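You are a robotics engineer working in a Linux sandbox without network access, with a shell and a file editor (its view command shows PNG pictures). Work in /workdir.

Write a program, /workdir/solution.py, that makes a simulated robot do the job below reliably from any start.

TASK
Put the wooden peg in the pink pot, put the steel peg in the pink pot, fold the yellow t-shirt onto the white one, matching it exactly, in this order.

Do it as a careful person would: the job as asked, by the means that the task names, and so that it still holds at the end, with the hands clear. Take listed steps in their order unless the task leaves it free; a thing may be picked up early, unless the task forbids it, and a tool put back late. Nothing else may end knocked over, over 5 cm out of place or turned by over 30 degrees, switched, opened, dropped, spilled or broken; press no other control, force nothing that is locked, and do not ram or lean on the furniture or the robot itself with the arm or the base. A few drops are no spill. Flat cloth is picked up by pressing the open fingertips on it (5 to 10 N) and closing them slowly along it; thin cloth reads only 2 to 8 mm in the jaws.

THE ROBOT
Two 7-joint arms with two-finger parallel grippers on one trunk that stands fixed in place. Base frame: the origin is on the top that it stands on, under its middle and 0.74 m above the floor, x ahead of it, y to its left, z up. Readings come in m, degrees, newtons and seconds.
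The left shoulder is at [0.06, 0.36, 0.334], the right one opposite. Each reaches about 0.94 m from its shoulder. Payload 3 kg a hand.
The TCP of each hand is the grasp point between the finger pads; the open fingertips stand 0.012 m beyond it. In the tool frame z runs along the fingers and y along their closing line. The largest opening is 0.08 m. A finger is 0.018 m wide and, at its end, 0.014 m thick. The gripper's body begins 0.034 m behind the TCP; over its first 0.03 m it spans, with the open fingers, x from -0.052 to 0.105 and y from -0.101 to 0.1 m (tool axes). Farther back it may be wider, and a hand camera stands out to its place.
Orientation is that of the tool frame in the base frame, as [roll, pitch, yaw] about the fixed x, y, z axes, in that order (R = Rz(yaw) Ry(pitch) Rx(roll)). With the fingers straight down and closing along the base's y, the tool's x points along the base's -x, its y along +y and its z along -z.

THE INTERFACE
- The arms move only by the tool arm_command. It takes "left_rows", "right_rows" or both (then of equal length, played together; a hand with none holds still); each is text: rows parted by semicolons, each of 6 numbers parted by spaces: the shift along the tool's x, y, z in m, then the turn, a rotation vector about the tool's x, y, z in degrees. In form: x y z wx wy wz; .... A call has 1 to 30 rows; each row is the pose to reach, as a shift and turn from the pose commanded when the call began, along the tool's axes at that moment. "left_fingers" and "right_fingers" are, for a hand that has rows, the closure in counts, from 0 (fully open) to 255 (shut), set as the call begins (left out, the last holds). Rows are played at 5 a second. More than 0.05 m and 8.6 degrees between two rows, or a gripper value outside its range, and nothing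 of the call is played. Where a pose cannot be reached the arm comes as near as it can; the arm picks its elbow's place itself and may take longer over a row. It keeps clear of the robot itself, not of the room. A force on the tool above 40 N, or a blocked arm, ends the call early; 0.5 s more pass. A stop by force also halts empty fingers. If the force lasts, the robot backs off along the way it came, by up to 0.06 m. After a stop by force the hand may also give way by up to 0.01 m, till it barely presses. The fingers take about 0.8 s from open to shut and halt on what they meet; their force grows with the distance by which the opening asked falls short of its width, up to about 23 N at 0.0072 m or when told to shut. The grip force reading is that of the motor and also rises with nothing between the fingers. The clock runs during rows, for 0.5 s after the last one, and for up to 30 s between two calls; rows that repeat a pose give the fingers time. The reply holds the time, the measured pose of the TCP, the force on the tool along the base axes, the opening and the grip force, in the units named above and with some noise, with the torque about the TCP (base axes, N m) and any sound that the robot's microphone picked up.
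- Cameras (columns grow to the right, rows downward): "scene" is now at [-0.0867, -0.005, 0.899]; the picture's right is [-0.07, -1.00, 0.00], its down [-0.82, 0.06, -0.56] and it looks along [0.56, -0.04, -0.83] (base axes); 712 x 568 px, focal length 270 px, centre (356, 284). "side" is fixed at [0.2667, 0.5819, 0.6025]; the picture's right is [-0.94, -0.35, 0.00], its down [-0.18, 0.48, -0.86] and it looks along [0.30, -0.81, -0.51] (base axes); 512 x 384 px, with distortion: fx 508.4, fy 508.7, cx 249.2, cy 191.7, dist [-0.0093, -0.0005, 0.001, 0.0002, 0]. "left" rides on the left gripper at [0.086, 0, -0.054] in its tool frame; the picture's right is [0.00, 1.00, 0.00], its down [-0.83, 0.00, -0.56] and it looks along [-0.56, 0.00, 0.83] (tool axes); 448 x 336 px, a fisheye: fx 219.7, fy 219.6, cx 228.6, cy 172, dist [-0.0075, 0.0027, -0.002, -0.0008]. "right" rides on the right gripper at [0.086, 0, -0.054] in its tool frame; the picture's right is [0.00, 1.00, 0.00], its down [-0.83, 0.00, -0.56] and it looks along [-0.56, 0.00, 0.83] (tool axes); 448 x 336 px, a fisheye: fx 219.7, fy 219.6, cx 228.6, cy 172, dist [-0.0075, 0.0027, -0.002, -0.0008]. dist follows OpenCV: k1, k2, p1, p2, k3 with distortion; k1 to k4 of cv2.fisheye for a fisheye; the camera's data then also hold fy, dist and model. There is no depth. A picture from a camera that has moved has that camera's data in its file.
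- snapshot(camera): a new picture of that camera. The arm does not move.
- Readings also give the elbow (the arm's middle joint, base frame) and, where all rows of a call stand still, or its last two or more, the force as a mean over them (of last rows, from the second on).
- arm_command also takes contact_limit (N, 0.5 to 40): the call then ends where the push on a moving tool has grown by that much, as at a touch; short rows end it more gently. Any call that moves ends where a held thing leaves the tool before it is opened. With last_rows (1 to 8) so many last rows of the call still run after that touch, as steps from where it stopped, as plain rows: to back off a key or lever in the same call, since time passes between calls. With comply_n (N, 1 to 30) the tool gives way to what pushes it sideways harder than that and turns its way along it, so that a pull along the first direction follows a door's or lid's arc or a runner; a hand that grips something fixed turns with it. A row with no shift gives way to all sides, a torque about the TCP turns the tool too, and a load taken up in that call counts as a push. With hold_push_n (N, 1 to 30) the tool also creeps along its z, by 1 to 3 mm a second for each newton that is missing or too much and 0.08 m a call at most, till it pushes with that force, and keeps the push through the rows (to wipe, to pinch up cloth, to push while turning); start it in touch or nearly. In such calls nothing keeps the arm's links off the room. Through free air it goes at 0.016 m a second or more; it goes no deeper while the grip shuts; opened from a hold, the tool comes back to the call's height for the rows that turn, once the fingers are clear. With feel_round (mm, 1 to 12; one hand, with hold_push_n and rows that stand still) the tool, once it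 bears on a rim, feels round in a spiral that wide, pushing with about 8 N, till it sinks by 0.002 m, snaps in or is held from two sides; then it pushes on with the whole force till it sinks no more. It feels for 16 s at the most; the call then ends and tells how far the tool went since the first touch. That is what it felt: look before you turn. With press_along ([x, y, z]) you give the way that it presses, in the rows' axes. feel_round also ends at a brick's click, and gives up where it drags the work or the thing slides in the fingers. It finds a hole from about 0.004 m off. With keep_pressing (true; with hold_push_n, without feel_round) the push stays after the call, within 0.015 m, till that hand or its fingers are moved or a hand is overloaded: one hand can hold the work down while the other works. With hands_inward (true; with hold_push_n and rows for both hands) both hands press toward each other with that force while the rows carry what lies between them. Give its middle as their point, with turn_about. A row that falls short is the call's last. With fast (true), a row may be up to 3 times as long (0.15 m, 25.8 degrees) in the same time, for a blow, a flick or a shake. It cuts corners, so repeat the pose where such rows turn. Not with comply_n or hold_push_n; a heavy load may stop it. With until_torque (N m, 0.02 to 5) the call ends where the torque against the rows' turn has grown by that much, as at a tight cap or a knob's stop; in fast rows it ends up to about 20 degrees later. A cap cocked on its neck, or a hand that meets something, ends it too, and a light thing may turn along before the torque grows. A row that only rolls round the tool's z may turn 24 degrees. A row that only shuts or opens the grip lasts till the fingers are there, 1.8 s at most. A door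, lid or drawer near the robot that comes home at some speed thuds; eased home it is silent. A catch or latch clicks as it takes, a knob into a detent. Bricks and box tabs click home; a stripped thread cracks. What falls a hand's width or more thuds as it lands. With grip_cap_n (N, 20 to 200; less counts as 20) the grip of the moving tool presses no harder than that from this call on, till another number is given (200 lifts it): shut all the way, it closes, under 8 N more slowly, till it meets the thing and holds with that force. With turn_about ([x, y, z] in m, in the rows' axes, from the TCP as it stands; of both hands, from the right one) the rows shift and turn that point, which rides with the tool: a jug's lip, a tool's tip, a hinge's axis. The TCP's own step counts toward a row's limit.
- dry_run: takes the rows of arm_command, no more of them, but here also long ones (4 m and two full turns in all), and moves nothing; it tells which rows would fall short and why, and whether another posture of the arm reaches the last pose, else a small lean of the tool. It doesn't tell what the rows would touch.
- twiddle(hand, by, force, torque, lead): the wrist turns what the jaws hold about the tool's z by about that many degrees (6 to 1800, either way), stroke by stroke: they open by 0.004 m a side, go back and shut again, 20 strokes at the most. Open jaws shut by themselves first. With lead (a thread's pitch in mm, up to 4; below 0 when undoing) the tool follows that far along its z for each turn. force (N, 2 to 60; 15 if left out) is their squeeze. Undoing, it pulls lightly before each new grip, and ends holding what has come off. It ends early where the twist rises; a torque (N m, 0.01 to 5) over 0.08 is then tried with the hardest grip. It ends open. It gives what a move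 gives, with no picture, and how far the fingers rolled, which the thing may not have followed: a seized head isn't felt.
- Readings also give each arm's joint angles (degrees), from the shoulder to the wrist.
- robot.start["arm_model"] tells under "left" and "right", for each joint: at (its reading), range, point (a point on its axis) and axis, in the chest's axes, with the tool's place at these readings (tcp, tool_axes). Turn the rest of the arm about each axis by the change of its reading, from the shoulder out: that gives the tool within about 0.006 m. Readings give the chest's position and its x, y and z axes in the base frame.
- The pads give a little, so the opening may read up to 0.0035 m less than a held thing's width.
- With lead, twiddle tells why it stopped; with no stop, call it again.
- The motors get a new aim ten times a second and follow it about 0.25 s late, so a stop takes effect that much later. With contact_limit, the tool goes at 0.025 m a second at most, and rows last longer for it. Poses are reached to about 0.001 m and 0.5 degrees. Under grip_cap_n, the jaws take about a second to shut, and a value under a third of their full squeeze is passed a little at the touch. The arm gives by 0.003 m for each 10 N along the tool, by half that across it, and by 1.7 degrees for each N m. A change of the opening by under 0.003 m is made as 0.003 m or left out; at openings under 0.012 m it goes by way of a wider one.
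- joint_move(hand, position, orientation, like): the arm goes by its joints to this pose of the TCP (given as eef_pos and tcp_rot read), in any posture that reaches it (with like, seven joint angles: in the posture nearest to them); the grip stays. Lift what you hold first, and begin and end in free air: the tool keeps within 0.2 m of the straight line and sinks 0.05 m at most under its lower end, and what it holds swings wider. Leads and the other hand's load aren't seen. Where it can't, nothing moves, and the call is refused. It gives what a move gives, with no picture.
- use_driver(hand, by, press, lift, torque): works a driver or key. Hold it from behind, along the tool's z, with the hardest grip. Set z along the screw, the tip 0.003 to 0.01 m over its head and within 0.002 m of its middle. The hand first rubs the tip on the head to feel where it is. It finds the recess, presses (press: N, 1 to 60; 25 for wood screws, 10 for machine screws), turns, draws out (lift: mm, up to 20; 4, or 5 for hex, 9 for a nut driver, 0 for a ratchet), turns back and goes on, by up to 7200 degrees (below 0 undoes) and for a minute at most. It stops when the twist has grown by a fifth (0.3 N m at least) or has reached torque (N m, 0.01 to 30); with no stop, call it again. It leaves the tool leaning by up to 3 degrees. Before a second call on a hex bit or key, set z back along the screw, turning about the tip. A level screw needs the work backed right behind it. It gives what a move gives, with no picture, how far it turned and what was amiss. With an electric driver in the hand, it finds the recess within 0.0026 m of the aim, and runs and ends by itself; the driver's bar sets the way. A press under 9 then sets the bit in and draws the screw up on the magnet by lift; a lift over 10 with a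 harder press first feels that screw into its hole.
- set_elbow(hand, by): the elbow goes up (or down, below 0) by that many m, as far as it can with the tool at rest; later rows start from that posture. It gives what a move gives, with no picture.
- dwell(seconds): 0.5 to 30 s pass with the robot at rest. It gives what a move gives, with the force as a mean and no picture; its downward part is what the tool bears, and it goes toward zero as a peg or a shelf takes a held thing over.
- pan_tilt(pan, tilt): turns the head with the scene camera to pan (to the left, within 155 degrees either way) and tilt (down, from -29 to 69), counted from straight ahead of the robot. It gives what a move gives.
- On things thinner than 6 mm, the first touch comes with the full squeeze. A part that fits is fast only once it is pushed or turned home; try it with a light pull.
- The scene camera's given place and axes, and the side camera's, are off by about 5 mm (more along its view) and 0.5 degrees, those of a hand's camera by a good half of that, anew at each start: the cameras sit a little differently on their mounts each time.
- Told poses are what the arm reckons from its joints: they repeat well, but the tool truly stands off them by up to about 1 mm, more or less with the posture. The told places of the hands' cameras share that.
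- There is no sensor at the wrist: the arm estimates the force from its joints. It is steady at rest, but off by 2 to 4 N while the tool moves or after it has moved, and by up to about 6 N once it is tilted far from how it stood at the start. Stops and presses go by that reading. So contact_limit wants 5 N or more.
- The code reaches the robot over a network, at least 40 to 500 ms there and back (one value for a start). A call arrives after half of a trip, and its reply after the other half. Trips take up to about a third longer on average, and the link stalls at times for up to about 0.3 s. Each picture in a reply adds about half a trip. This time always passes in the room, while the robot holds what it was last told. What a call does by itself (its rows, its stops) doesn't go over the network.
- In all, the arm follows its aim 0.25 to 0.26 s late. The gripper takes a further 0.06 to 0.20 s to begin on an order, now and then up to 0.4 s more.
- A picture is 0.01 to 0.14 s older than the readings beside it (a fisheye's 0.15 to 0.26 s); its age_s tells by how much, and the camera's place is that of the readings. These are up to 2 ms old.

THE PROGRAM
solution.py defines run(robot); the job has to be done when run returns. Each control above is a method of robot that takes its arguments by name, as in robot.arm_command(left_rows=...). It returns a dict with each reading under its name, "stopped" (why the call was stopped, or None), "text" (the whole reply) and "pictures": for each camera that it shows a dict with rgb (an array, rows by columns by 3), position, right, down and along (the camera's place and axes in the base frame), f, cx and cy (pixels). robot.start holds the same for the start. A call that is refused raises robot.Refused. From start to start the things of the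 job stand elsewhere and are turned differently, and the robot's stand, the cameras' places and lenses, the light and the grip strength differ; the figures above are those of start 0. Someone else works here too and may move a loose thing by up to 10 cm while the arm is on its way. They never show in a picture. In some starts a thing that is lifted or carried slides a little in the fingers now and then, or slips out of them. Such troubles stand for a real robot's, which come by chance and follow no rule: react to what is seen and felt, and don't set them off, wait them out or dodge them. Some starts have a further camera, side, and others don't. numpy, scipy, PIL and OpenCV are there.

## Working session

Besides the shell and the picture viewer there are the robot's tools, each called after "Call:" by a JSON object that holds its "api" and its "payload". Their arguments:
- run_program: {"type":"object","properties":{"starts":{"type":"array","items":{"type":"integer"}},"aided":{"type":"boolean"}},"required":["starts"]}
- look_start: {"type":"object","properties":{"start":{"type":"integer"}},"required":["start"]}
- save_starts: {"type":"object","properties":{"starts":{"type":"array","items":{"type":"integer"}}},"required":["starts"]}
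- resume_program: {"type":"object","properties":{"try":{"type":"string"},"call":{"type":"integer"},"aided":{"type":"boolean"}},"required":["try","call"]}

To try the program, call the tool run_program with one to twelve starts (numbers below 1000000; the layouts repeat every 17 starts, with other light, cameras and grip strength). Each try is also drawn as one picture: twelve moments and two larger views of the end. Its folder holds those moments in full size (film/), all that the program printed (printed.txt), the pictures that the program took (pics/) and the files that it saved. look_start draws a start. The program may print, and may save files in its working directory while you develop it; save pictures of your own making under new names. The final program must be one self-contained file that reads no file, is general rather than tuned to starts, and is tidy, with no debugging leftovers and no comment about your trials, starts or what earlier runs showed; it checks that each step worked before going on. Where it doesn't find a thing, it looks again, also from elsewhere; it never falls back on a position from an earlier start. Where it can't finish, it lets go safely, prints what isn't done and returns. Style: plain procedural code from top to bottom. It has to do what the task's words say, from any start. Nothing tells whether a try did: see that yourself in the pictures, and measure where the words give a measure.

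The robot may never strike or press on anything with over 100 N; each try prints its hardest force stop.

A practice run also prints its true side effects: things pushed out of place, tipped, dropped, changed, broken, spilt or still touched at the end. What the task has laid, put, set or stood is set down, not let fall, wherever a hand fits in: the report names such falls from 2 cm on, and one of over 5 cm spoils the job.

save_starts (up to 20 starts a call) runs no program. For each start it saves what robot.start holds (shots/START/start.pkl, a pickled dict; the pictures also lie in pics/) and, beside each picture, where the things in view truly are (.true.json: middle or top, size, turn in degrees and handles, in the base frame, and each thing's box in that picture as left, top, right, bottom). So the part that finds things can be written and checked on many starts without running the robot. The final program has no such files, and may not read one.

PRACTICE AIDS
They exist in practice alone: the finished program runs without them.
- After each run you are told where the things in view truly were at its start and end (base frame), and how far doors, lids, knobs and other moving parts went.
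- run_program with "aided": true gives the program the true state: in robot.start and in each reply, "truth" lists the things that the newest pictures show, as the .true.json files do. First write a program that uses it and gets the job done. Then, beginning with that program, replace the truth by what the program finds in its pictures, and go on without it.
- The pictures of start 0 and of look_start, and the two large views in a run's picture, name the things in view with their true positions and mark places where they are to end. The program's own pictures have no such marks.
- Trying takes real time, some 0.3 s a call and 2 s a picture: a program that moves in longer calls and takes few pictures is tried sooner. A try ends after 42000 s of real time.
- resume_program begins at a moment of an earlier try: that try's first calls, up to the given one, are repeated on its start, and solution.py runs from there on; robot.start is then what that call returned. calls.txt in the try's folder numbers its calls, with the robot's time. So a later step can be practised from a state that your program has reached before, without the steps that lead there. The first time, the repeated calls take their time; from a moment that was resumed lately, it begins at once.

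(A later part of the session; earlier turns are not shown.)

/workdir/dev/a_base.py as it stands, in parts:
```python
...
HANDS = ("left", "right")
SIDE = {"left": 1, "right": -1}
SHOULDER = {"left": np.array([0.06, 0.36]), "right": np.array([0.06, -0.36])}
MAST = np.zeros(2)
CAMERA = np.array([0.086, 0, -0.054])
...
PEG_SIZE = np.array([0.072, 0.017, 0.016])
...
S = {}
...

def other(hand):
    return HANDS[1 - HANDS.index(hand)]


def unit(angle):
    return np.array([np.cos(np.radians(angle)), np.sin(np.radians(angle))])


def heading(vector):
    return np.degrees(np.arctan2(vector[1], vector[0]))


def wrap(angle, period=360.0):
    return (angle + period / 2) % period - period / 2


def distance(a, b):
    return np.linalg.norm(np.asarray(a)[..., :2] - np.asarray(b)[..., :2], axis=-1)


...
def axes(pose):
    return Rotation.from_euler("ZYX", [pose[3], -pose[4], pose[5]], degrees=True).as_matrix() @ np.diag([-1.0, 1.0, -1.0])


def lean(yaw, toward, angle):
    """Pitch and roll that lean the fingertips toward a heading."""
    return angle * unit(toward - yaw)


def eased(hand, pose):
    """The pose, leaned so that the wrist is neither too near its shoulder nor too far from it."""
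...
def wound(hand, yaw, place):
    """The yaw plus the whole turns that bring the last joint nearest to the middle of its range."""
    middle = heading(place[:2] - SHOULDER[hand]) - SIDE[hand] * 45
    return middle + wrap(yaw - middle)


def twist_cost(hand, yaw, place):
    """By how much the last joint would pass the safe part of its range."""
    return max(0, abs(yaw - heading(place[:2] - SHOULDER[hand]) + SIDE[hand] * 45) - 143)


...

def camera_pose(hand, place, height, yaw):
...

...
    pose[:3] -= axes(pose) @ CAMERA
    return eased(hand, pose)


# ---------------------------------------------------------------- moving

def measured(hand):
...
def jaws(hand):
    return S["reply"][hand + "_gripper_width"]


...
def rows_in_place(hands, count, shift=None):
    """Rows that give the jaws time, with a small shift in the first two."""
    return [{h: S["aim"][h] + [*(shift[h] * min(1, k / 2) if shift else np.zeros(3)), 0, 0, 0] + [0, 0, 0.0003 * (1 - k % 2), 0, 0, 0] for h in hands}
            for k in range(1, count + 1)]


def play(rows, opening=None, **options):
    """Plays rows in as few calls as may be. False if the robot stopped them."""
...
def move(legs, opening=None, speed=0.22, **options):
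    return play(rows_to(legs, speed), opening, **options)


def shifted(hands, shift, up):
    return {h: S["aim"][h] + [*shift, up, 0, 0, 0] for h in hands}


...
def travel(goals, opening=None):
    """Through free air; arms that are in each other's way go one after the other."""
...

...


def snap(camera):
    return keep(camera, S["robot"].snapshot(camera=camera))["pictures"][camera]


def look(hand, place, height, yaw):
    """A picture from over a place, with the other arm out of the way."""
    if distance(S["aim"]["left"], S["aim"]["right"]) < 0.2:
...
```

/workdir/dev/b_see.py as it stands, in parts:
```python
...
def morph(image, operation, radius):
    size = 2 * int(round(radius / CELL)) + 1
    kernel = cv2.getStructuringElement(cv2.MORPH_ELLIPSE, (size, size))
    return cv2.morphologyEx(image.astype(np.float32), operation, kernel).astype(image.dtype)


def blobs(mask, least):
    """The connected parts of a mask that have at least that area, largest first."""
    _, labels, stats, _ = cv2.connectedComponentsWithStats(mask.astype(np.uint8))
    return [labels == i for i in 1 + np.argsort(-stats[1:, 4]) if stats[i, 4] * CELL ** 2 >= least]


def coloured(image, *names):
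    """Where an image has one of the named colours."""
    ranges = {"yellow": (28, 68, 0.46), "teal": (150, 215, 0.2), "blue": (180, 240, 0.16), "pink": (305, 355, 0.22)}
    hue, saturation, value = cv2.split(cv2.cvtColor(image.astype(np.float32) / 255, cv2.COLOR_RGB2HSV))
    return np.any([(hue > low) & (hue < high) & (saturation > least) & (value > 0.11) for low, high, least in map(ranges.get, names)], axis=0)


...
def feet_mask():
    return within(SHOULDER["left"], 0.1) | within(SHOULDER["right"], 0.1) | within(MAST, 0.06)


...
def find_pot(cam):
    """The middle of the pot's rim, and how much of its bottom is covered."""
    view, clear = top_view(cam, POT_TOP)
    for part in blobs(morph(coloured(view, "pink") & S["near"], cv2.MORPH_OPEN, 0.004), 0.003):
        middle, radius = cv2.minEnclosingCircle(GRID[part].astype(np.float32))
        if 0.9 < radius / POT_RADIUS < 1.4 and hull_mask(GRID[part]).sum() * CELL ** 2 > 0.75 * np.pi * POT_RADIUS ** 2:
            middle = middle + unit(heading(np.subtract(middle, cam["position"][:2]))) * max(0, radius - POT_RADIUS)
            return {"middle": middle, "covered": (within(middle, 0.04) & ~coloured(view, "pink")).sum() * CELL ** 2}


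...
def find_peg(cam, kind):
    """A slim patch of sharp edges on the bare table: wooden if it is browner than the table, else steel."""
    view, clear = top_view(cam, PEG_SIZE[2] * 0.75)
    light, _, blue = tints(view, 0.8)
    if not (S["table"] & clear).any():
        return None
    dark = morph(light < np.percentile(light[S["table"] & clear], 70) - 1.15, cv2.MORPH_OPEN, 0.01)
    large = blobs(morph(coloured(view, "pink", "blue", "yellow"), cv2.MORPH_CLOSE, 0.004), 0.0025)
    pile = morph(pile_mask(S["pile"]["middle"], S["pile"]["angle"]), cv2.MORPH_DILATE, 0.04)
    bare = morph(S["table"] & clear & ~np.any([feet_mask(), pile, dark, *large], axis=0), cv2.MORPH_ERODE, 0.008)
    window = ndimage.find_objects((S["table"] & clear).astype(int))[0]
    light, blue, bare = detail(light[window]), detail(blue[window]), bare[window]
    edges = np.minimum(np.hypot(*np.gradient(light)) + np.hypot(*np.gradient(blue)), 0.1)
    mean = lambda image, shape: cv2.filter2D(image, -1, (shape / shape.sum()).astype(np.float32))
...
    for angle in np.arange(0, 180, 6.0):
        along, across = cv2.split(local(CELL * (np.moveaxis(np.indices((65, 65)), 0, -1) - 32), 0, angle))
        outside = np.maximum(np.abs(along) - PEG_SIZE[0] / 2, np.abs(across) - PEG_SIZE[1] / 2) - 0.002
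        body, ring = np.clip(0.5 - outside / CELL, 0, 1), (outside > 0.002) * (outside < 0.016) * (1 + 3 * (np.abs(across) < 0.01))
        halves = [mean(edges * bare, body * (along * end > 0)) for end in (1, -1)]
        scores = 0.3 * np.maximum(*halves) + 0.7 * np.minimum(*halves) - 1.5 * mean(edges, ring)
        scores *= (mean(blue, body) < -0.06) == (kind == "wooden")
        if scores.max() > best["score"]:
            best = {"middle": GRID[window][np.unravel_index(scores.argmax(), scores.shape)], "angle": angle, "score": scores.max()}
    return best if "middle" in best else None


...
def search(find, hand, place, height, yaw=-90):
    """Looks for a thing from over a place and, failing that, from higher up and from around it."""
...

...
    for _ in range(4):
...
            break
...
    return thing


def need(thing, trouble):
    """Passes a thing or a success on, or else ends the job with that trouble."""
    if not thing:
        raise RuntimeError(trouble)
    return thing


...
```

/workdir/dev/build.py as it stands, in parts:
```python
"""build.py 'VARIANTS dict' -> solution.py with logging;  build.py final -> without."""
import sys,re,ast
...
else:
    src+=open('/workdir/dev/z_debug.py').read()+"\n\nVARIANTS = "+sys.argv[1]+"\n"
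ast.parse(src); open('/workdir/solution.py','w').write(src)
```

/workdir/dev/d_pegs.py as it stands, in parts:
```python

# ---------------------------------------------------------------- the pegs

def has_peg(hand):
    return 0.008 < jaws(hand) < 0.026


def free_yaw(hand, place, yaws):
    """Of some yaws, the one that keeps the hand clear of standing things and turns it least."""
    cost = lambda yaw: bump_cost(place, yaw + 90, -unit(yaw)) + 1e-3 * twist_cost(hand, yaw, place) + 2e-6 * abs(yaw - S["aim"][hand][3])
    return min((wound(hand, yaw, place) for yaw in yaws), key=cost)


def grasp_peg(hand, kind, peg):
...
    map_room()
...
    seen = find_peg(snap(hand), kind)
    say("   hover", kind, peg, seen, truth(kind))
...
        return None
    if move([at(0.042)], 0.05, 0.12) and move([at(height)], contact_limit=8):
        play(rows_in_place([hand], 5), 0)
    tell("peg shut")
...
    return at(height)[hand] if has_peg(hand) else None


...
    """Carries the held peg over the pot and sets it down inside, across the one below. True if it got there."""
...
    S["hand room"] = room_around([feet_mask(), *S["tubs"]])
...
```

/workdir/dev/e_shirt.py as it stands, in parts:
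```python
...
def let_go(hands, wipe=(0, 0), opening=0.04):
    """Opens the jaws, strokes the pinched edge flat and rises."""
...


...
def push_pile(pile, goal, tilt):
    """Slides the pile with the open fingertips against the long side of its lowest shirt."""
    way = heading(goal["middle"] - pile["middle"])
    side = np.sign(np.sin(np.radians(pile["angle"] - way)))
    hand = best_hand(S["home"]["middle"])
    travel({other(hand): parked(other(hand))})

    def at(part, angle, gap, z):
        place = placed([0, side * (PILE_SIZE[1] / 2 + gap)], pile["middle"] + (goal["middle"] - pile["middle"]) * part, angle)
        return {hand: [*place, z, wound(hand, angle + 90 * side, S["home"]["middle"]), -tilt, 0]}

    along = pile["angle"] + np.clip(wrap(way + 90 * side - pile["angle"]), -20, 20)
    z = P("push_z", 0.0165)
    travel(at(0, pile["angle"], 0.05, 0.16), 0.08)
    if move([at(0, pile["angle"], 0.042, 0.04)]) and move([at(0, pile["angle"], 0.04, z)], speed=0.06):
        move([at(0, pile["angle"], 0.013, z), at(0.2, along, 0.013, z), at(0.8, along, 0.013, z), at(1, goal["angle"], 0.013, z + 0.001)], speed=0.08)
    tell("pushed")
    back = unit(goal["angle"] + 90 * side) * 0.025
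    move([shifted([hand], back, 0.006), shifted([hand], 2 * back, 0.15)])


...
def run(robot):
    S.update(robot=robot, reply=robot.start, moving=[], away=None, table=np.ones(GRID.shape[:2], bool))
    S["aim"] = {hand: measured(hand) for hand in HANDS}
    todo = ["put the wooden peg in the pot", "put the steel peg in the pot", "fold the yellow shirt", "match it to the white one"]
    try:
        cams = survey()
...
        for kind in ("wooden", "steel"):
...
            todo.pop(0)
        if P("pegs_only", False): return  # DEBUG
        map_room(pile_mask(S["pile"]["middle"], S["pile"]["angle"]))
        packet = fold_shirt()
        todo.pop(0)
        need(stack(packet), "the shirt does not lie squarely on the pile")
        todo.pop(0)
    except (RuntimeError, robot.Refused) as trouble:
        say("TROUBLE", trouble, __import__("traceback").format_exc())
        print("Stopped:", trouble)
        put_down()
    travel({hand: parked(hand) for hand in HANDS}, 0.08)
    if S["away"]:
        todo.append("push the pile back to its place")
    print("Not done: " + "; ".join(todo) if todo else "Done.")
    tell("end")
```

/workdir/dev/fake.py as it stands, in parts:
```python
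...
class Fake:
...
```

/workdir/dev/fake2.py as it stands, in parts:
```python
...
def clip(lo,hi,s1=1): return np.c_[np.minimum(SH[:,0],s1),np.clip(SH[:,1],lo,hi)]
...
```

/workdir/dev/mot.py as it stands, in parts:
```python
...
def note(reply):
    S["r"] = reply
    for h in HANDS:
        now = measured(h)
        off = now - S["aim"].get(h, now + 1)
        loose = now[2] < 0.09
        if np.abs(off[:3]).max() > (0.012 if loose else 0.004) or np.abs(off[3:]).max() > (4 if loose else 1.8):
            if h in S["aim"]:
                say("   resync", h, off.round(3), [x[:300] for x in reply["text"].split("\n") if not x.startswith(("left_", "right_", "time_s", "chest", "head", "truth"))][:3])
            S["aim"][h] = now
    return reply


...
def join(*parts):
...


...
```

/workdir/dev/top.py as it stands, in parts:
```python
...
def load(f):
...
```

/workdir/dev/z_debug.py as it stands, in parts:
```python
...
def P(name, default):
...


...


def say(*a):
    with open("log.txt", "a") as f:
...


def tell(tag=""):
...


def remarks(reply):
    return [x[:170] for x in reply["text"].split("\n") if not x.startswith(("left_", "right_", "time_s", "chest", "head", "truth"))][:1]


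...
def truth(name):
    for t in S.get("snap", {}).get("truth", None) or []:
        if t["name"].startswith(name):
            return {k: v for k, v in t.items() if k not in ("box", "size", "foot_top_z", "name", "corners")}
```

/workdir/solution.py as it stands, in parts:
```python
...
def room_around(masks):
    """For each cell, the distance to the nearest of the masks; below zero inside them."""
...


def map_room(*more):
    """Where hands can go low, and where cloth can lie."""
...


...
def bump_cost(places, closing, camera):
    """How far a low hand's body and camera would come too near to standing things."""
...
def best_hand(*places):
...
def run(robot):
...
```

```bash
cd /workdir && python3 - <<'EOF'
p='dev/a_base.py'; s=open(p).read()
a=s.index('def camera_pose'); b=s.index('# ---------------------------------------------------------------- moving')
s=s[:a]+'''def camera_pose(hand, place, height, yaw):
    """The pose, at about that yaw, in which the hand's camera looks down on a place with the wrist clear of the robot."""
    def crowding(turn):
        wrist = place + 0.135 * unit(yaw + turn)
        return max(0, 0.26 - distance(wrist, SHOULDER[other(hand)]), 0.22 - distance(wrist, MAST)) + 1e-4 * abs(turn)

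    pose = np.array([*place, height, wound(hand, yaw + min(range(-180, 180, 15), key=crowding), place), -21, 0])
    pose[:3] -= axes(pose) @ CAMERA
    return eased(hand, pose)


'''+s[b:]
s=s.replace('''def parked(hand):
    place = SHOULDER[hand] + 0.42 * unit(-SIDE[hand] * 5)
    return np.array([*place, 0.3, S["aim"][hand][3], 0, 0])


def other(hand):
    return HANDS[1 - HANDS.index(hand)]
''','''def parked(hand, work=None):
    """A pose ahead of the hand's shoulder, or farther out if the other hand works near that shoulder."""
    outward = 25 if work is not None and distance(work, SHOULDER[hand]) < 0.32 else -5
    return np.array([*SHOULDER[hand] + 0.42 * unit(SIDE[hand] * outward), 0.3, S["aim"][hand][3], 0, 0])
''')
s=s.replace('''def unit(angle):''','''def other(hand):
    return HANDS[1 - HANDS.index(hand)]


def unit(angle):''')
s=s.replace('''        travel({other(hand): parked(other(hand))})
    travel({hand: camera_pose(hand, place, height, yaw), other(hand): parked(other(hand))}, 0.08)
    return snap(hand)''','''        travel({other(hand): parked(other(hand), place)})
    travel({hand: camera_pose(hand, place, height, yaw), other(hand): parked(other(hand), place)}, 0.08)
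    S["last look"] = snap(hand)
    return S["last look"]''')
open(p,'w').write(s)

p='dev/b_see.py'; s=open(p).read()
s=s.replace('best = {"score": 0.012}','best = {"score": 0.018}')
s=s.replace('''def need(thing, trouble):''','''def from_above(find, hand, place):
    """A small thing as seen from straight over it, wherever it is now."""
    for _ in range(4):
        thing = search(find, hand, place, 0.26, wrap(S["aim"][hand][3], 180))
        if thing is None or distance(thing["middle"], S["last look"]["position"]) < 0.035:
            break
        place = thing["middle"]
    return thing


def need(thing, trouble):''')
open(p,'w').write(s)

open('dev/d_pegs.py','w').write('''

# ---------------------------------------------------------------- the pegs

def has_peg(hand):
    return 0.008 < jaws(hand) < 0.026


def free_yaw(hand, place, yaws):
    """Of some yaws, the one that keeps the hand clear of standing things and turns it least."""
    cost = lambda yaw: bump_cost(place, yaw + 90, -unit(yaw)) + 1e-3 * twist_cost(hand, yaw, place) + 2e-6 * abs(yaw - S["aim"][hand][3])
    return min((wound(hand, yaw, place) for yaw in yaws), key=cost)


def grasp_peg(hand, kind, peg):
    """Takes the peg across its middle and lifts it; near the other arm's foot the wrist leans away. Gives the grip's pose, or None."""
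    map_room()
    middle, foot = peg["middle"], SHOULDER[other(hand)]
    yaw = free_yaw(hand, middle, [peg["angle"], peg["angle"] + 180])
    tilt = lean(yaw, heading(foot - middle), np.clip(390 * (0.2 - distance(foot, middle)), 0, 25))
    height = 0.02 if tilt.any() or bump_cost(middle, yaw + 90, -unit(yaw)) else 0.0145
    at = lambda z: {hand: np.array([*middle, z, yaw, *tilt])}
    if tilt.any():
        travel({hand: at(0.13)[hand] + [*unit(heading(middle - foot)) * 0.12, 0, 0, 0, 0]})
    travel(at(0.09), 0.08)
    seen = find_peg(snap(hand), kind)
    say("   hover", kind, peg, seen, truth(kind))
    if seen and seen["score"] > 0.028 and distance(seen["middle"], middle) > 0.022:
        return None
    if move([at(0.042)], 0.05, 0.12) and move([at(height)], contact_limit=8):
        play(rows_in_place([hand], 5), 0)
    tell("peg shut")
    move([at(height + 0.066 + 0.0007 * abs(tilt[0]))], None if has_peg(hand) else 0.05, 0.12)
    if tilt.any():
        move([shifted([hand], unit(heading(middle - foot)) * 0.1, 0)], speed=0.12)
    return at(height)[hand] if has_peg(hand) else None


def set_in_pot(hand, grip, below):
    """Carries the held peg over the pot and sets it down inside, across the one below. True if it got there."""
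    reach_down = grip[2] + PEG_SIZE[0] / 2 * np.sin(np.radians(abs(grip[4])))
    first = grip[3] if below is None else below + 90
    S["hand room"] = room_around([feet_mask(), *S["tubs"]])
    for _ in range(4):
        middle = S["pot"]["middle"]
        yaw = free_yaw(hand, middle, first + np.arange(0, 360, 15 if bump_cost(middle, first + 90, -unit(first)) else 180))
        at = lambda z: {hand: [*middle, z, yaw, 0, 0]}
        move([at(reach_down + 0.066)], speed=0.15)
        seen = find_pot(snap(hand))
        say("   over", S["pot"], seen, truth("pink"), truth("wooden"), truth("steel"))
        if seen is None and has_peg(hand):
            move([at(0.2)])
            seen = find_pot(snap(hand))
        if seen is None or not has_peg(hand):
            return False
        if distance(seen["middle"], middle) < 0.011:
            break
        S["pot"] = seen
    rest = max(reach_down, grip[2] + (0 if below is None else PEG_SIZE[2] - 0.002)) + 0.005
    move([at(reach_down + 0.058)], speed=0.1)
    move([at(rest)], contact_limit=6)
    tell("peg down")
    inside = has_peg(hand) and measured(hand)[2] < reach_down + 0.034
    if inside:
        play(rows_in_place([hand], 4), 0.032)
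    move([at(reach_down + 0.08)], speed=0.12)
    return inside


def lay_back(hand, grip):
    """Sets a peg that did not go in down where it was taken, to take it anew."""
    move([{hand: grip + [0, 0, 0.075, 0, 0, 0]}, {hand: grip + [0, 0, 0.02, 0, 0, 0]}], speed=0.12)
    move([{hand: grip}], contact_limit=6)
    let_go([hand])


def put_peg(hand, kind, cams, below):
    """Puts a peg in the pot and sees it lie there. Gives the heading along which it lies."""
    find = lambda cam: find_peg(cam, kind)
    covered = S["pot"]["covered"]
    place = max(filter(None, map(find, cams + [S["last look"]])), key=lambda peg: peg["score"], default=S["pot"])["middle"]
    for _ in range(6):
        peg = need(from_above(find, hand, place), "the %s peg was not found" % kind)
        place, grip = peg["middle"], grasp_peg(hand, kind, peg)
        inside = grip is not None and set_in_pot(hand, grip, below)
        yaw = S["aim"][hand][3]
        if has_peg(hand):
            lay_back(hand, grip)
        S["pot"] = need(from_above(find_pot, hand, S["pot"]["middle"]), "the pot was not found")
        say("   in pot?", kind, inside, S["pot"], covered, truth(kind))
        if S["pot"]["covered"] > (0.0003 if inside else covered + 0.0003):
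            return yaw
    raise RuntimeError("the %s peg could not be put in the pot" % kind)


def choose_peg_hand(cams):
    """The hand that reaches the pot best, which it then looks into."""
    place = next(filter(None, map(find_pot, cams)), S["shirt"])["middle"]
    hand = best_hand(place, *(peg["middle"] for peg in (find_peg(cams[0], "wooden"),) if peg))
    S["pot"] = need(from_above(find_pot, hand, place), "the pot was not found")
    return hand
''')
p='dev/e_shirt.py'; s=open(p).read()
a=s.index('        pots = [pot for'); b=s.index('        if P("pegs_only"')
s=s[:a]+'''        hand, below = choose_peg_hand(cams), None
        say("survey", hand, S["pile"], S["pot"], len(S["tubs"]), truth("pink"))
        for kind in ("wooden", "steel"):
            below = put_peg(hand, kind, cams, below)
            todo.pop(0)
'''+s[b:]
s=s.replace(' covered=0.0,','')
open(p,'w').write(s)
p='dev/z_debug.py'; s=open(p).read()
s=s.replace('''def say(*a):
    with open("log.txt", "a") as f:
        print(*a, file=f)
''','''def brief(x):
    if isinstance(x, dict):
        return "{" + " ".join("%s:%s" % (k, brief(v)) for k, v in x.items() if k not in ("points", "mask")) + "}"
    if isinstance(x, (list, tuple, np.ndarray)):
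        return "[" + " ".join(brief(v) for v in x) + "]"
    if isinstance(x, (float, np.floating)):
        return "%.0f" % x if abs(x) > 3 else "%.4f" % x if abs(x) < 0.005 and x else "%.3f" % x
    return str(x)


def say(*a):
    with open("log.txt", "a") as f:
        print(*map(brief, a), file=f)
''').replace('x[:300] for x in','x[:170] for x in').replace('"truth"))][:3]','"truth"))][:1]').replace('''    say("   shot %d %s" % (S["n"], camera))\n''','''    with open("log.txt", "a") as f:
        f.write("#%d" % S["n"])
''').replace('("box", "size", "foot_top_z", "name")','("box", "size", "foot_top_z", "name", "corners")')
open(p,'w').write(s)
EOF
python3 dev/build.py '{"all":{"pegs_only":True}}'; python3 -m pyflakes solution.py 2>/dev/null | head
```

```text
(no output)
```

Call:
{"api": "run_program", "payload": {"starts": [112,117,120,119,124,125], "aided": true}}

```text
start 112: the program ran to its end; ended at 70 s after 42 calls; force stops 0; side effects: none; picture: runs/014_start112/film.png
truly, at the start (base frame, m): wooden peg middle [0.623, -0.132, 0.008], turned -18.0 degrees; pink pot middle [0.494, -0.175, 0.025], turned 61.0 degrees; steel peg middle [0.628, -0.288, 0.008], turned 55.0 degrees; yellow t-shirt middle [0.517, 0.161, 0.032], its own corners (two of the hem, then the upper outer ends) [[0.596, 0.165, 0.001], [0.524, 0.157, 0.001], [0.468, 0.259, 0.001], [0.572, 0.084, 0.001]], the middle of its top edge [0.433, 0.183, 0.005], 20% lying open
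truly, at the end (base frame, m): wooden peg middle [0.497, -0.178, 0.012], turned -17.0 degrees; pink pot middle [0.494, -0.175, 0.025], turned 61.0 degrees; steel peg middle [0.493, -0.175, 0.028], turned 72.0 degrees; yellow t-shirt middle [0.517, 0.161, 0.032], its own corners (two of the hem, then the upper outer ends) [[0.596, 0.165, 0.001], [0.524, 0.157, 0.001], [0.468, 0.259, 0.001], [0.572, 0.084, 0.001]], the middle of its top edge [0.433, 0.183, 0.005], 20% lying open; folded white t-shirt middle [0.549, 0.545, 0.031], turned 91.0 degrees; folded blue t-shirt middle [0.55, 0.542, 0.01], turned 89.0 degrees; blue washing trug middle [0.248, 0.575, 0.043], turned -6.0 degrees

start 117: the program ran to its end; ended at 102 s after 53 calls; force stops 0; side effects: none; picture: runs/014_start117/film.png
truly, at the start (base frame, m): wooden peg middle [0.219, -0.171, 0.008], turned 38.0 degrees; pink pot middle [0.083, -0.096, 0.025], turned 38.0 degrees; steel peg middle [0.151, -0.259, 0.008], turned 45.0 degrees; yellow t-shirt middle [0.338, 0.102, 0.032], its own corners (two of the hem, then the upper outer ends) [[0.397, 0.049, 0.001], [0.34, 0.094, 0.001], [0.372, 0.206, 0.001], [0.322, 0.009, 0.001]], the middle of its top edge [0.294, 0.177, 0.005], 20% lying open; folded white t-shirt middle [0.636, 0.349, 0.031], turned 46.0 degrees; folded blue t-shirt middle [0.634, 0.346, 0.01], turned 44.0 degrees
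truly, at the end (base frame, m): wooden peg middle [0.084, -0.096, 0.012], turned -22.0 degrees; pink pot middle [0.083, -0.096, 0.025], turned 38.0 degrees; steel peg middle [0.092, -0.098, 0.028], turned -19.0 degrees; yellow t-shirt middle [0.338, 0.102, 0.032], its own corners (two of the hem, then the upper outer ends) [[0.397, 0.049, 0.001], [0.34, 0.094, 0.001], [0.372, 0.206, 0.001], [0.322, 0.009, 0.001]], the middle of its top edge [0.294, 0.177, 0.005], 20% lying open

start 120: the program ran to its end; ended at 59 s after 39 calls; force stops 0; side effects: none; picture: runs/014_start120/film.png
truly, at the start (base frame, m): wooden peg middle [0.646, -0.149, 0.008], turned -71.0 degrees; pink pot middle [0.513, -0.149, 0.025], turned -68.0 degrees; steel peg middle [0.614, -0.293, 0.008], turned 85.0 degrees; yellow t-shirt middle [0.523, 0.179, 0.032], its own corners (two of the hem, then the upper outer ends) [[0.444, 0.175, 0.001], [0.516, 0.183, 0.001], [0.572, 0.081, 0.001], [0.468, 0.256, 0.001]], the middle of its top edge [0.607, 0.157, 0.005], 20% lying open
truly, at the end (base frame, m): wooden peg middle [0.514, -0.149, 0.012], turned -71.0 degrees; pink pot middle [0.513, -0.149, 0.025], turned -68.0 degrees; steel peg middle [0.517, -0.148, 0.028], turned 19.0 degrees; yellow t-shirt middle [0.523, 0.179, 0.032], its own corners (two of the hem, then the upper outer ends) [[0.444, 0.175, 0.001], [0.516, 0.183, 0.001], [0.572, 0.081, 0.001], [0.468, 0.256, 0.001]], the middle of its top edge [0.607, 0.157, 0.005], 20% lying open; folded white t-shirt middle [0.54, 0.56, 0.031], turned 86.0 degrees; folded blue t-shirt middle [0.542, 0.561, 0.01], turned 83.0 degrees; blue washing trug middle [0.229, 0.571, 0.043], turned -5.0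 degrees

start 119: the program ran to its end; ended at 68 s after 40 calls; force stops 0; side effects: none; picture: runs/014_start119/film.png
truly, at the start (base frame, m): wooden peg middle [0.642, -0.232, 0.008], turned 88.0 degrees; pink pot middle [0.456, -0.303, 0.025], turned -18.0 degrees; steel peg middle [0.62, -0.354, 0.008], turned 94.0 degrees; yellow t-shirt middle [0.523, 0.079, 0.032], its own corners (two of the hem, then the upper outer ends) [[0.444, 0.075, 0.001], [0.516, 0.083, 0.001], [0.572, -0.019, 0.001], [0.468, 0.156, 0.001]], the middle of its top edge [0.607, 0.057, 0.005], 20% lying open; folded white t-shirt middle [0.566, 0.453, 0.031], turned 89.0 degrees; folded blue t-shirt middle [0.558, 0.45, 0.01], turned 90.0 degrees
truly, at the end (base frame, m): wooden peg middle [0.454, -0.303, 0.012], turned 89.0 degrees; pink pot middle [0.456, -0.303, 0.025], turned -18.0 degrees; steel peg middle [0.455, -0.299, 0.028], turned 178.0 degrees; yellow t-shirt middle [0.523, 0.079, 0.032], its own corners (two of the hem, then the upper outer ends) [[0.444, 0.075, 0.001], [0.516, 0.083, 0.001], [0.572, -0.019, 0.001], [0.468, 0.156, 0.001]], the middle of its top edge [0.607, 0.057, 0.005], 20% lying open; folded white t-shirt middle [0.566, 0.453, 0.031], turned 89.0 degrees; folded blue t-shirt middle [0.558, 0.45, 0.01], turned 90.0 degrees; blue washing trug middle [0.297, 0.526, 0.043], turned 1.0 degrees

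start 124: the program ran to its end; ended at 93 s after 52 calls; force stops 0; side effects: none; picture: runs/014_start124/film.png
truly, at the start (base frame, m): wooden peg middle [0.612, -0.142, 0.008], turned 103.0 degrees; pink pot middle [0.467, -0.243, 0.025], turned -39.0 degrees; steel peg middle [0.609, -0.268, 0.008], turned 94.0 degrees; yellow t-shirt middle [0.523, 0.179, 0.032], its own corners (two of the hem, then the upper outer ends) [[0.444, 0.175, 0.001], [0.516, 0.183, 0.001], [0.572, 0.081, 0.001], [0.468, 0.256, 0.001]], the middle of its top edge [0.607, 0.157, 0.005], 20% lying open; folded white t-shirt middle [0.552, 0.539, 0.031], turned 95.0 degrees
truly, at the end (base frame, m): wooden peg middle [0.47, -0.243, 0.012], turned 103.0 degrees; pink pot middle [0.467, -0.243, 0.025], turned -39.0 degrees; steel peg middle [0.466, -0.245, 0.028], turned -167.0 degrees; yellow t-shirt middle [0.523, 0.179, 0.032], its own corners (two of the hem, then the upper outer ends) [[0.444, 0.175, 0.001], [0.516, 0.183, 0.001], [0.572, 0.081, 0.001], [0.468, 0.256, 0.001]], the middle of its top edge [0.607, 0.157, 0.005], 20% lying open; folded white t-shirt middle [0.552, 0.539, 0.031], turned 95.0 degrees; folded blue t-shirt middle [0.551, 0.533, 0.01], turned 92.0 degrees

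start 125: the program ran to its end; ended at 57 s after 39 calls; force stops 0; side effects: none; picture: runs/014_start125/film.png
truly, at the start (base frame, m): wooden peg middle [0.652, -0.125, 0.008], turned -101.0 degrees; pink pot middle [0.491, -0.21, 0.025], turned 76.0 degrees; steel peg middle [0.623, -0.309, 0.008], turned 17.0 degrees; yellow t-shirt middle [0.517, 0.161, 0.032], its own corners (two of the hem, then the upper outer ends) [[0.596, 0.165, 0.001], [0.524, 0.157, 0.001], [0.468, 0.259, 0.001], [0.572, 0.084, 0.001]], the middle of its top edge [0.433, 0.183, 0.005], 20% lying open
truly, at the end (base frame, m): wooden peg middle [0.493, -0.209, 0.012], turned -100.0 degrees; pink pot middle [0.491, -0.21, 0.025], turned 76.0 degrees; steel peg middle [0.489, -0.21, 0.028], turned -14.0 degrees; yellow t-shirt middle [0.517, 0.161, 0.032], its own corners (two of the hem, then the upper outer ends) [[0.596, 0.165, 0.001], [0.524, 0.157, 0.001], [0.468, 0.259, 0.001], [0.572, 0.084, 0.001]], the middle of its top edge [0.433, 0.183, 0.005], 20% lying open; folded white t-shirt middle [0.552, 0.544, 0.031], turned 93.0 degrees; folded blue t-shirt middle [0.553, 0.54, 0.01], turned 91.0 degrees; blue washing trug middle [0.265, 0.606, 0.043], turned 0.0 degrees
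```

```bash
cd /workdir && for s in 124 117; do cut -c1-250 runs/014_start$s/log.txt; done; grep -h "in pot" runs/014_start{112,119,120,125}/log.txt | cut -c1-140
```

```text
#1#2#3survey right {middle:[0.549 0.537] angle:6} {middle:[0.469 -0.240] covered:0.000} 1 {centre:[0.467 -0.243 0.025] yaw:-39 tilt:0}
#4#5   hover wooden {middle:[0.614 -0.140] angle:102 score:0.064} {middle:[0.610 -0.140] angle:102 score:0.049} {centre:[0.612 -0.142 0.008] yaw:103 tilt:0}
[peg shut] t=25.3 real=78 | l 0.478 0.323 0.300 -0 -0 0 F[0.7, 0.7, -1.6] w0.0801 | r 0.614 -0.140 0.015 102 -0 0 F[-1.4, 0.1, -0.1] w0.0156
#6   over {middle:[0.469 -0.240] covered:0.000} {middle:[0.464 -0.244] covered:0.0016} {centre:[0.467 -0.243 0.025] yaw:-39 tilt:0} {centre:[0.469 -0.241 0.074] yaw:103 tilt:0} {centre:[0.609 -0.268 0.008] yaw:94 tilt:0}
[peg down] t=33.5 real=111 | l 0.478 0.323 0.300 -0 -0 0 F[0.5, 0.9, -1.9] w0.0801 | r 0.469 -0.240 0.020 102 -0 -0 F[0.0, 1.3, 0.2] w0.0155
#7   in pot? wooden True {middle:[0.470 -0.243] covered:0.0009} 0.000 {centre:[0.470 -0.244 0.012] yaw:103 tilt:0}
#8#9   hover steel {middle:[0.612 -0.274] angle:96 score:0.052} {middle:[0.610 -0.272] angle:96 score:0.042} {centre:[0.609 -0.268 0.008] yaw:94 tilt:0}
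[peg shut] t=58.3 real=192 | l 0.478 0.323 0.300 -0 -0 0 F[0.9, 0.1, -1.7] w0.0801 | r 0.612 -0.274 0.020 -84 -0 0 F[-0.2, 3.2, 0.6] w0.0000
#10   in pot? steel False {middle:[0.469 -0.244] covered:0.0010} 0.0009 {centre:[0.598 -0.323 0.008] yaw:95 tilt:0}
#11#12#13   hover steel {middle:[0.600 -0.326] angle:96 score:0.046} {middle:[0.598 -0.328] angle:96 score:0.044} {centre:[0.598 -0.323 0.008] yaw:95 tilt:0}
[peg shut] t=75.1 real=245 | l 0.478 0.323 0.300 -0 -0 0 F[0.9, 0.8, -2.5] w0.0801 | r 0.600 -0.326 0.015 -84 -0 0 F[0.0, 1.3, -0.6] w0.0160
#14   over {middle:[0.469 -0.244] covered:0.0010} None {centre:[0.467 -0.243 0.025] yaw:-39 tilt:0} {centre:[0.470 -0.244 0.012] yaw:103 tilt:0} {centre:[0.466 -0.245 0.073] yaw:-167 tilt:0}
#15[peg down] t=87.6 real=291 | l 0.478 0.323 0.300 -0 -0 0 F[0.8, 0.9, -2.1] w0.0801 | r 0.469 -0.244 0.035 12 -0 -0 F[-0.9, -0.5, 3.2] w0.0160
#16   in pot? steel True {middle:[0.469 -0.240] covered:0.0026} 0.0009 {centre:[0.466 -0.245 0.028] yaw:-167 tilt:0}
#1#2#3survey left {middle:[0.635 0.347] angle:-41} {middle:[0.086 -0.096] covered:0.000} 1 {centre:[0.083 -0.096 0.025] yaw:38 tilt:0}
#4#5   hover wooden {middle:[0.222 -0.172] angle:36 score:0.066} {middle:[0.222 -0.172] angle:42 score:0.047} {centre:[0.219 -0.171 0.008] yaw:38 tilt:0}
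[peg shut] t=24.0 real=93 | l 0.222 -0.171 0.020 -144 0 0 F[1.2, -0.2, 2.1] w0.0000 | r 0.440 -0.538 0.300 -0 -0 -0 F[-0.7, 0.4, -1.9] w0.0800
#6   in pot? wooden False {middle:[0.085 -0.096] covered:0.000} 0.000 {centre:[0.302 -0.123 0.008] yaw:38 tilt:0}
#7#8#9   hover wooden {middle:[0.306 -0.124] angle:36 score:0.062} {middle:[0.302 -0.124] angle:36 score:0.051} {centre:[0.302 -0.123 0.008] yaw:38 tilt:0}
[peg shut] t=47.5 real=171 | l 0.305 -0.125 0.015 -144 -0 0 F[-0.4, -0.6, 0.6] w0.0159 | r 0.477 -0.324 0.300 0 -0 -0 F[-0.5, 0.3, -0.1] w0.0800
#10   over {middle:[0.085 -0.096] covered:0.000} {middle:[0.084 -0.093] covered:0.0017} {centre:[0.083 -0.096 0.025] yaw:38 tilt:0} {centre:[0.083 -0.095 0.074] yaw:-22 tilt:0} {centre:[0.151 -0.259 0.008] yaw:45 tilt:0}
[peg down] t=55.2 real=202 | l 0.085 -0.096 0.019 -204 0 0 F[-0.9, -2.0, 1.8] w0.0159 | r 0.477 -0.324 0.300 0 -0 -0 F[-0.5, 0.3, -0.1] w0.0800
#11   in pot? wooden True {middle:[0.085 -0.095] covered:0.0010} 0.000 {centre:[0.084 -0.096 0.012] yaw:-22 tilt:0}
#12#13   hover steel {middle:[0.156 -0.258] angle:42 score:0.039} {middle:[0.166 -0.252] angle:48 score:0.037} {centre:[0.151 -0.259 0.008] yaw:45 tilt:0}
[peg shut] t=82.2 real=283 | l 0.155 -0.258 0.020 -138 23 2 F[-1.0, 0.5, 2.2] w0.0157 | r 0.440 -0.538 0.300 0 -0 -0 F[-0.4, -0.3, 0.2] w0.0800
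#14   over {middle:[0.085 -0.095] covered:0.0010} {middle:[0.083 -0.092] covered:0.0007} {centre:[0.083 -0.096 0.025] yaw:38 tilt:0} {centre:[0.084 -0.096 0.012] yaw:-22 tilt:0} {centre:[0.086 -0.097 0.090] yaw:-23 tilt:42}
   resync left [-0.0010 -0.000 0.020 0.000 0.100 0.000] stopped in row 2 (left hand): the force on the tool changed by as much as was asked; the commanded pose now lies on the row's line, as far along as the tool got [left joints allow a turn about t
[peg down] t=91.8 real=315 | l 0.084 -0.096 0.059 -204 0 0 F[-0.2, -0.6, 1.7] w0.0157 | r 0.440 -0.538 0.300 0 -0 -0 F[-0.5, -0.3, 0.2] w0.0800
#15   in pot? steel True {middle:[0.086 -0.096] covered:0.0012} 0.0010 {centre:[0.092 -0.098 0.028] yaw:-19 tilt:0}
#8   in pot? wooden True {middle:[0.492 -0.177] covered:0.0009} 0.000 {centre:[0.497 -0.178 0.012] yaw:-17 tilt:0}
#13   in pot? steel True {middle:[0.495 -0.176] covered:0.0016} 0.0009 {centre:[0.493 -0.175 0.028] yaw:72 tilt:0}
#7   in pot? wooden True {middle:[0.454 -0.299] covered:0.0010} 0.000 {centre:[0.454 -0.303 0.012] yaw:89 tilt:0}
#12   in pot? steel True {middle:[0.453 -0.306] covered:0.0017} 0.0010 {centre:[0.455 -0.299 0.028] yaw:178 tilt:0}
#7   in pot? wooden True {middle:[0.513 -0.150] covered:0.0009} 0.000 {centre:[0.514 -0.149 0.012] yaw:-71 tilt:0}
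#12   in pot? steel True {middle:[0.513 -0.149] covered:0.0016} 0.0009 {centre:[0.517 -0.148 0.028] yaw:19 tilt:0}
#7   in pot? wooden True {middle:[0.489 -0.210] covered:0.0010} 0.000 {centre:[0.493 -0.209 0.012] yaw:-100 tilt:0}
#12   in pot? steel True {middle:[0.491 -0.207] covered:0.0021} 0.0010 {centre:[0.489 -0.210 0.028] yaw:-14 tilt:0}
```

```bash
cd /workdir && python3 - <<'EOF'
p='dev/d_pegs.py'; s=open(p).read()
s=s.replace('''    height = 0.02 if tilt.any() or bump_cost(middle, yaw + 90, -unit(yaw)) else 0.0145''','''    height = 0.0175 if tilt.any() else 0.02 if bump_cost(middle, yaw + 90, -unit(yaw)) else 0.0145''')
s=s.replace('''        S["pot"] = need(from_above(find_pot, hand, S["pot"]["middle"]), "the pot was not found")
        say("   in pot?", kind, inside, S["pot"], covered, truth(kind))
        if S["pot"]["covered"] > (0.0003 if inside else covered + 0.0003):''','''        aimed_at = S["pot"]["middle"]
        S["pot"] = need(from_above(find_pot, hand, aimed_at), "the pot was not found")
        say("   in pot?", kind, inside, S["pot"], covered, truth(kind))
        if S["pot"]["covered"] > 0.0003 + (0 if inside and distance(S["pot"]["middle"], aimed_at) < 0.015 else covered):''')
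open(p,'w').write(s)
p='dev/b_see.py'; s=open(p).read()
s=s.replace('''    for part in blobs(morph(coloured(view, "pink") & S["near"], cv2.MORPH_OPEN, 0.004), 0.003):''','''    pink = morph(coloured(view, "pink") & S["near"], cv2.MORPH_OPEN, 0.004)
    for part in blobs(morph(pink, cv2.MORPH_CLOSE, 0.016), 0.003):''')
open(p,'w').write(s)
EOF
cat > dev/t11.py <<'EOF'
"""Replays the pictures of an old cloth run through the whole program on a kinematic fake."""
import sys,pickle,glob,json,os; sys.path[:0]=['/workdir','/workdir/dev']
from top import load
from fake import Fake
old,sv,lay=sys.argv[1:4]
fs=[f for f in sorted(glob.glob(f'/workdir/runs/{old}/pics/*_left.png'))[1:] if load(f)['position'][2]>0.3 and load(f)['along'][2]<-0.93]
import cv2,numpy as np
def cam(f):
    c=json.load(open(f[:-4]+'.json')); c['rgb']=cv2.imread(f)[...,::-1].copy(); return c
L=[cam(f) for f in fs]; L=L[1:-4]+L[:1]+L[-4:]
Sc=[cam(f) for f in sorted(glob.glob(f'/workdir/runs/{old}/pics/*_scene.png'))[1:]]
D=[pickle.load(open(f,'rb'))['cam'] for f in sorted(glob.glob(f'/workdir/runs/{sv}/shot*.pkl'))[:2]]
os.chdir('/tmp')
import solution as M
M.say=lambda *a: print(*map(M.brief,a)); M.tell=lambda *a:None; M.keep=lambda c,r:r
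q={'left':D[:1]+L,'right':D[1:],'scene':Sc,'side':[None]*9}
class F(Fake):
    def snapshot(s,camera): return {'pictures':{camera:q[camera].pop(0) if len(q[camera])>1 else q[camera][0]}}
    def arm_command(s,**a):
        r=Fake.arm_command(s,**a); r.update(stopped=None,text=''); return r
M.choose_peg_hand=lambda cams:M.S.update(pot=[p for p in map(M.find_pot,cams) if p][0]); M.put_peg=lambda *a:0
f=F(int(lay)); M.run(f); print(f.t,len(f.log),f.log[:40])
EOF
python3 dev/build.py '{}'; python3 dev/t11.py 009_start8 010_start110 8 2>&1 | cut -c1-900; python3 dev/t11.py 009_start2 010_start104 2 2>&1 | cut -c1-900
```

```text
survey None {middle:[0.553 0.517] angle:6} {middle:[0.478 -0.249] covered:0.000} 1 None
see: area 0.0295 print 0.0000 None
   hem score 0.699 length 0.127 [0.542 0.200] -129 None
   place [0.640 0.150] -10 cost 0.0028
see: area 0.0828 print 0.0000 None
   hem score 0.972 length 0.255 [0.429 0.107] 10 spread
   place [0.270 -0.050] 27 cost 0.0096
   print pixels 91
see: area 0.1415 print 0.0000 None
   hem score 0.995 length 0.430 [0.252 -0.012] 26 flat
   side 1 [0.016 0.161] [0.365 0.193]
see: area 0.1123 print 0.0000 None
   side 1 [0.009 0.100] [0.365 0.099]
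   side -1 [0.009 0.149] [0.365 0.174]
see: area 0.0841 print 0.0000 None
   side -1 [0.006 0.102] [0.365 0.095]
see: area 0.0411 print 0.0000 None
   packet [0.532 0.125] 26 [0.219 0.189] fill 0.994 True
   pile {middle:[0.554 0.527] angle:5} None None
   stack [0.009 [0.560 0.217] 1.000]
   place [0.240 -0.030] 26 cost 0.0026
   pile {middle:[0.582 0.272] angle:12} None None
   not found from [0 0] 0 0
   not found from [0 0] 0.200 90
   not found from [-0.050 0.150] 0.250 90
   not found from [-0.050 -0.150] 0.250 90
   not found from [-0.150 0] 0.300 0
TROUBLE the pile was not found Traceback (most recent call last):
  File "/workdir/solution.py", line 1064, in run
    need(stack(packet), "the shirt does not lie squarely on the pile")
         ~~~~~^^^^^^^^
  File "/workdir/solution.py", line 1023, in stack
    pile = S["away"] = see_pile(goal["middle"])
                       ~~~~~~~~^^^^^^^^^^^^^^^^
  File "/workdir/solution.py", line 980, in see_pile
    pile = need(search(find_pile, "left", place, 0.42), "the pile was not found")
  File "/workdir/solution.py", line 465, in need
    raise RuntimeError(trouble)
RuntimeError: the pile was not found

Stopped: the pile was not found
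Not done: match it to the white one; push the pile back to its place
166.59999999999997 0 []
survey None {middle:[0.545 0.590] angle:1.000} {middle:[0.474 -0.269] covered:0.000} 1 None
see: area 0.0278 print 0.0000 None
   hem score 0.679 length 0.121 [0.500 0.142] 50 None
   place [0.640 0.160] -10 cost 0.0029
see: area 0.0783 print 0.0000 None
   hem score 0.976 length 0.261 [0.420 0.150] 4 spread
   place [0.270 -0.050] 27 cost 0.0099
   print pixels 0
   place [0.450 -0.040] 95 cost 0.0030
see: area 0.1034 print 0.0000 None
   hem score 0.988 length 0.322 [0.459 -0.0010] 85 aside
   place [0.270 -0.050] 27 cost 0.0099
see: area 0.1348 print 0.0000 None
   hem score 0.998 length 0.408 [0.253 -0.008] 29 flat
   side 1 [0.009 0.158] [0.343 0.162]
see: area 0.1095 print 0.0000 None
   side 1 [-0.010 0.098] [0.343 0.098]
   side -1 [-0.005 0.149] [0.343 0.183]
see: area 0.0800 print 0.0000 None
   side -1 [-0.007 0.092] [0.343 0.096]
see: area 0.0396 print 0.0000 None
   packet [0.491 0.129] 28 [0.215 0.188] fill 0.984 True
   pile {middle:[0.544 0.591] angle:0.000} None None
   stack [0.009 [0.532 0.251] -2.000]
   place [0.220 -0.020] 33 cost 0.0026
   pile {middle:[0.537 0.254] angle:-2.000} None None
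see: area 0.0404 print 0.0000 None
   packet [0.387 0.016] 18 [0.218 0.197] fill 0.940 True
see: area 0.0426 print 0.0020 None
   packet [0.539 0.262] 185 [0.222 0.193] fill 0.994 True
   misfit [0.0010 0.018 0.0010 0.0020]
see: area 0.0418 print 0.0016 None
   packet [0.545 0.491] 183 [0.222 0.191] fill 0.987 True
   back {middle:[0.543 0.483] angle:-4} {middle:[0.544 0.591] angle:0.000} None None
see: area 0.0418 print 0.0016 None
   packet [0.545 0.491] 183 [0.222 0.191] fill 0.987 True
   back {middle:[0.543 0.483] angle:-4} {middle:[0.544 0.591] angle:0.000} None None
see: area 0.0418 print 0.0016 None
   packet [0.545 0.491] 183 [0.222 0.191] fill 0.987 True
   back {middle:[0.543 0.483] angle:-4} {middle:[0.544 0.591] angle:0.000} None None
TROUBLE the shirt does not lie squarely on the pile Traceback (most recent call last):
  File "/workdir/solution.py", line 1064, in run
    need(stack(packet), "the shirt does not lie squarely on the pile")
    ~~~~^^^^^^^^^^^^^^^^^^^^^^^^^^^^^^^^^^^^^^^^^^^^^^^^^^^^^^^^^^^^^^
  File "/workdir/solution.py", line 465, in need
    raise RuntimeError(trouble)
RuntimeError: the shirt does not lie squarely on the pile

Stopped: the shirt does not lie squarely on the pile
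Not done: match it to the white one; push the pile back to its place
230.2 0 []
```

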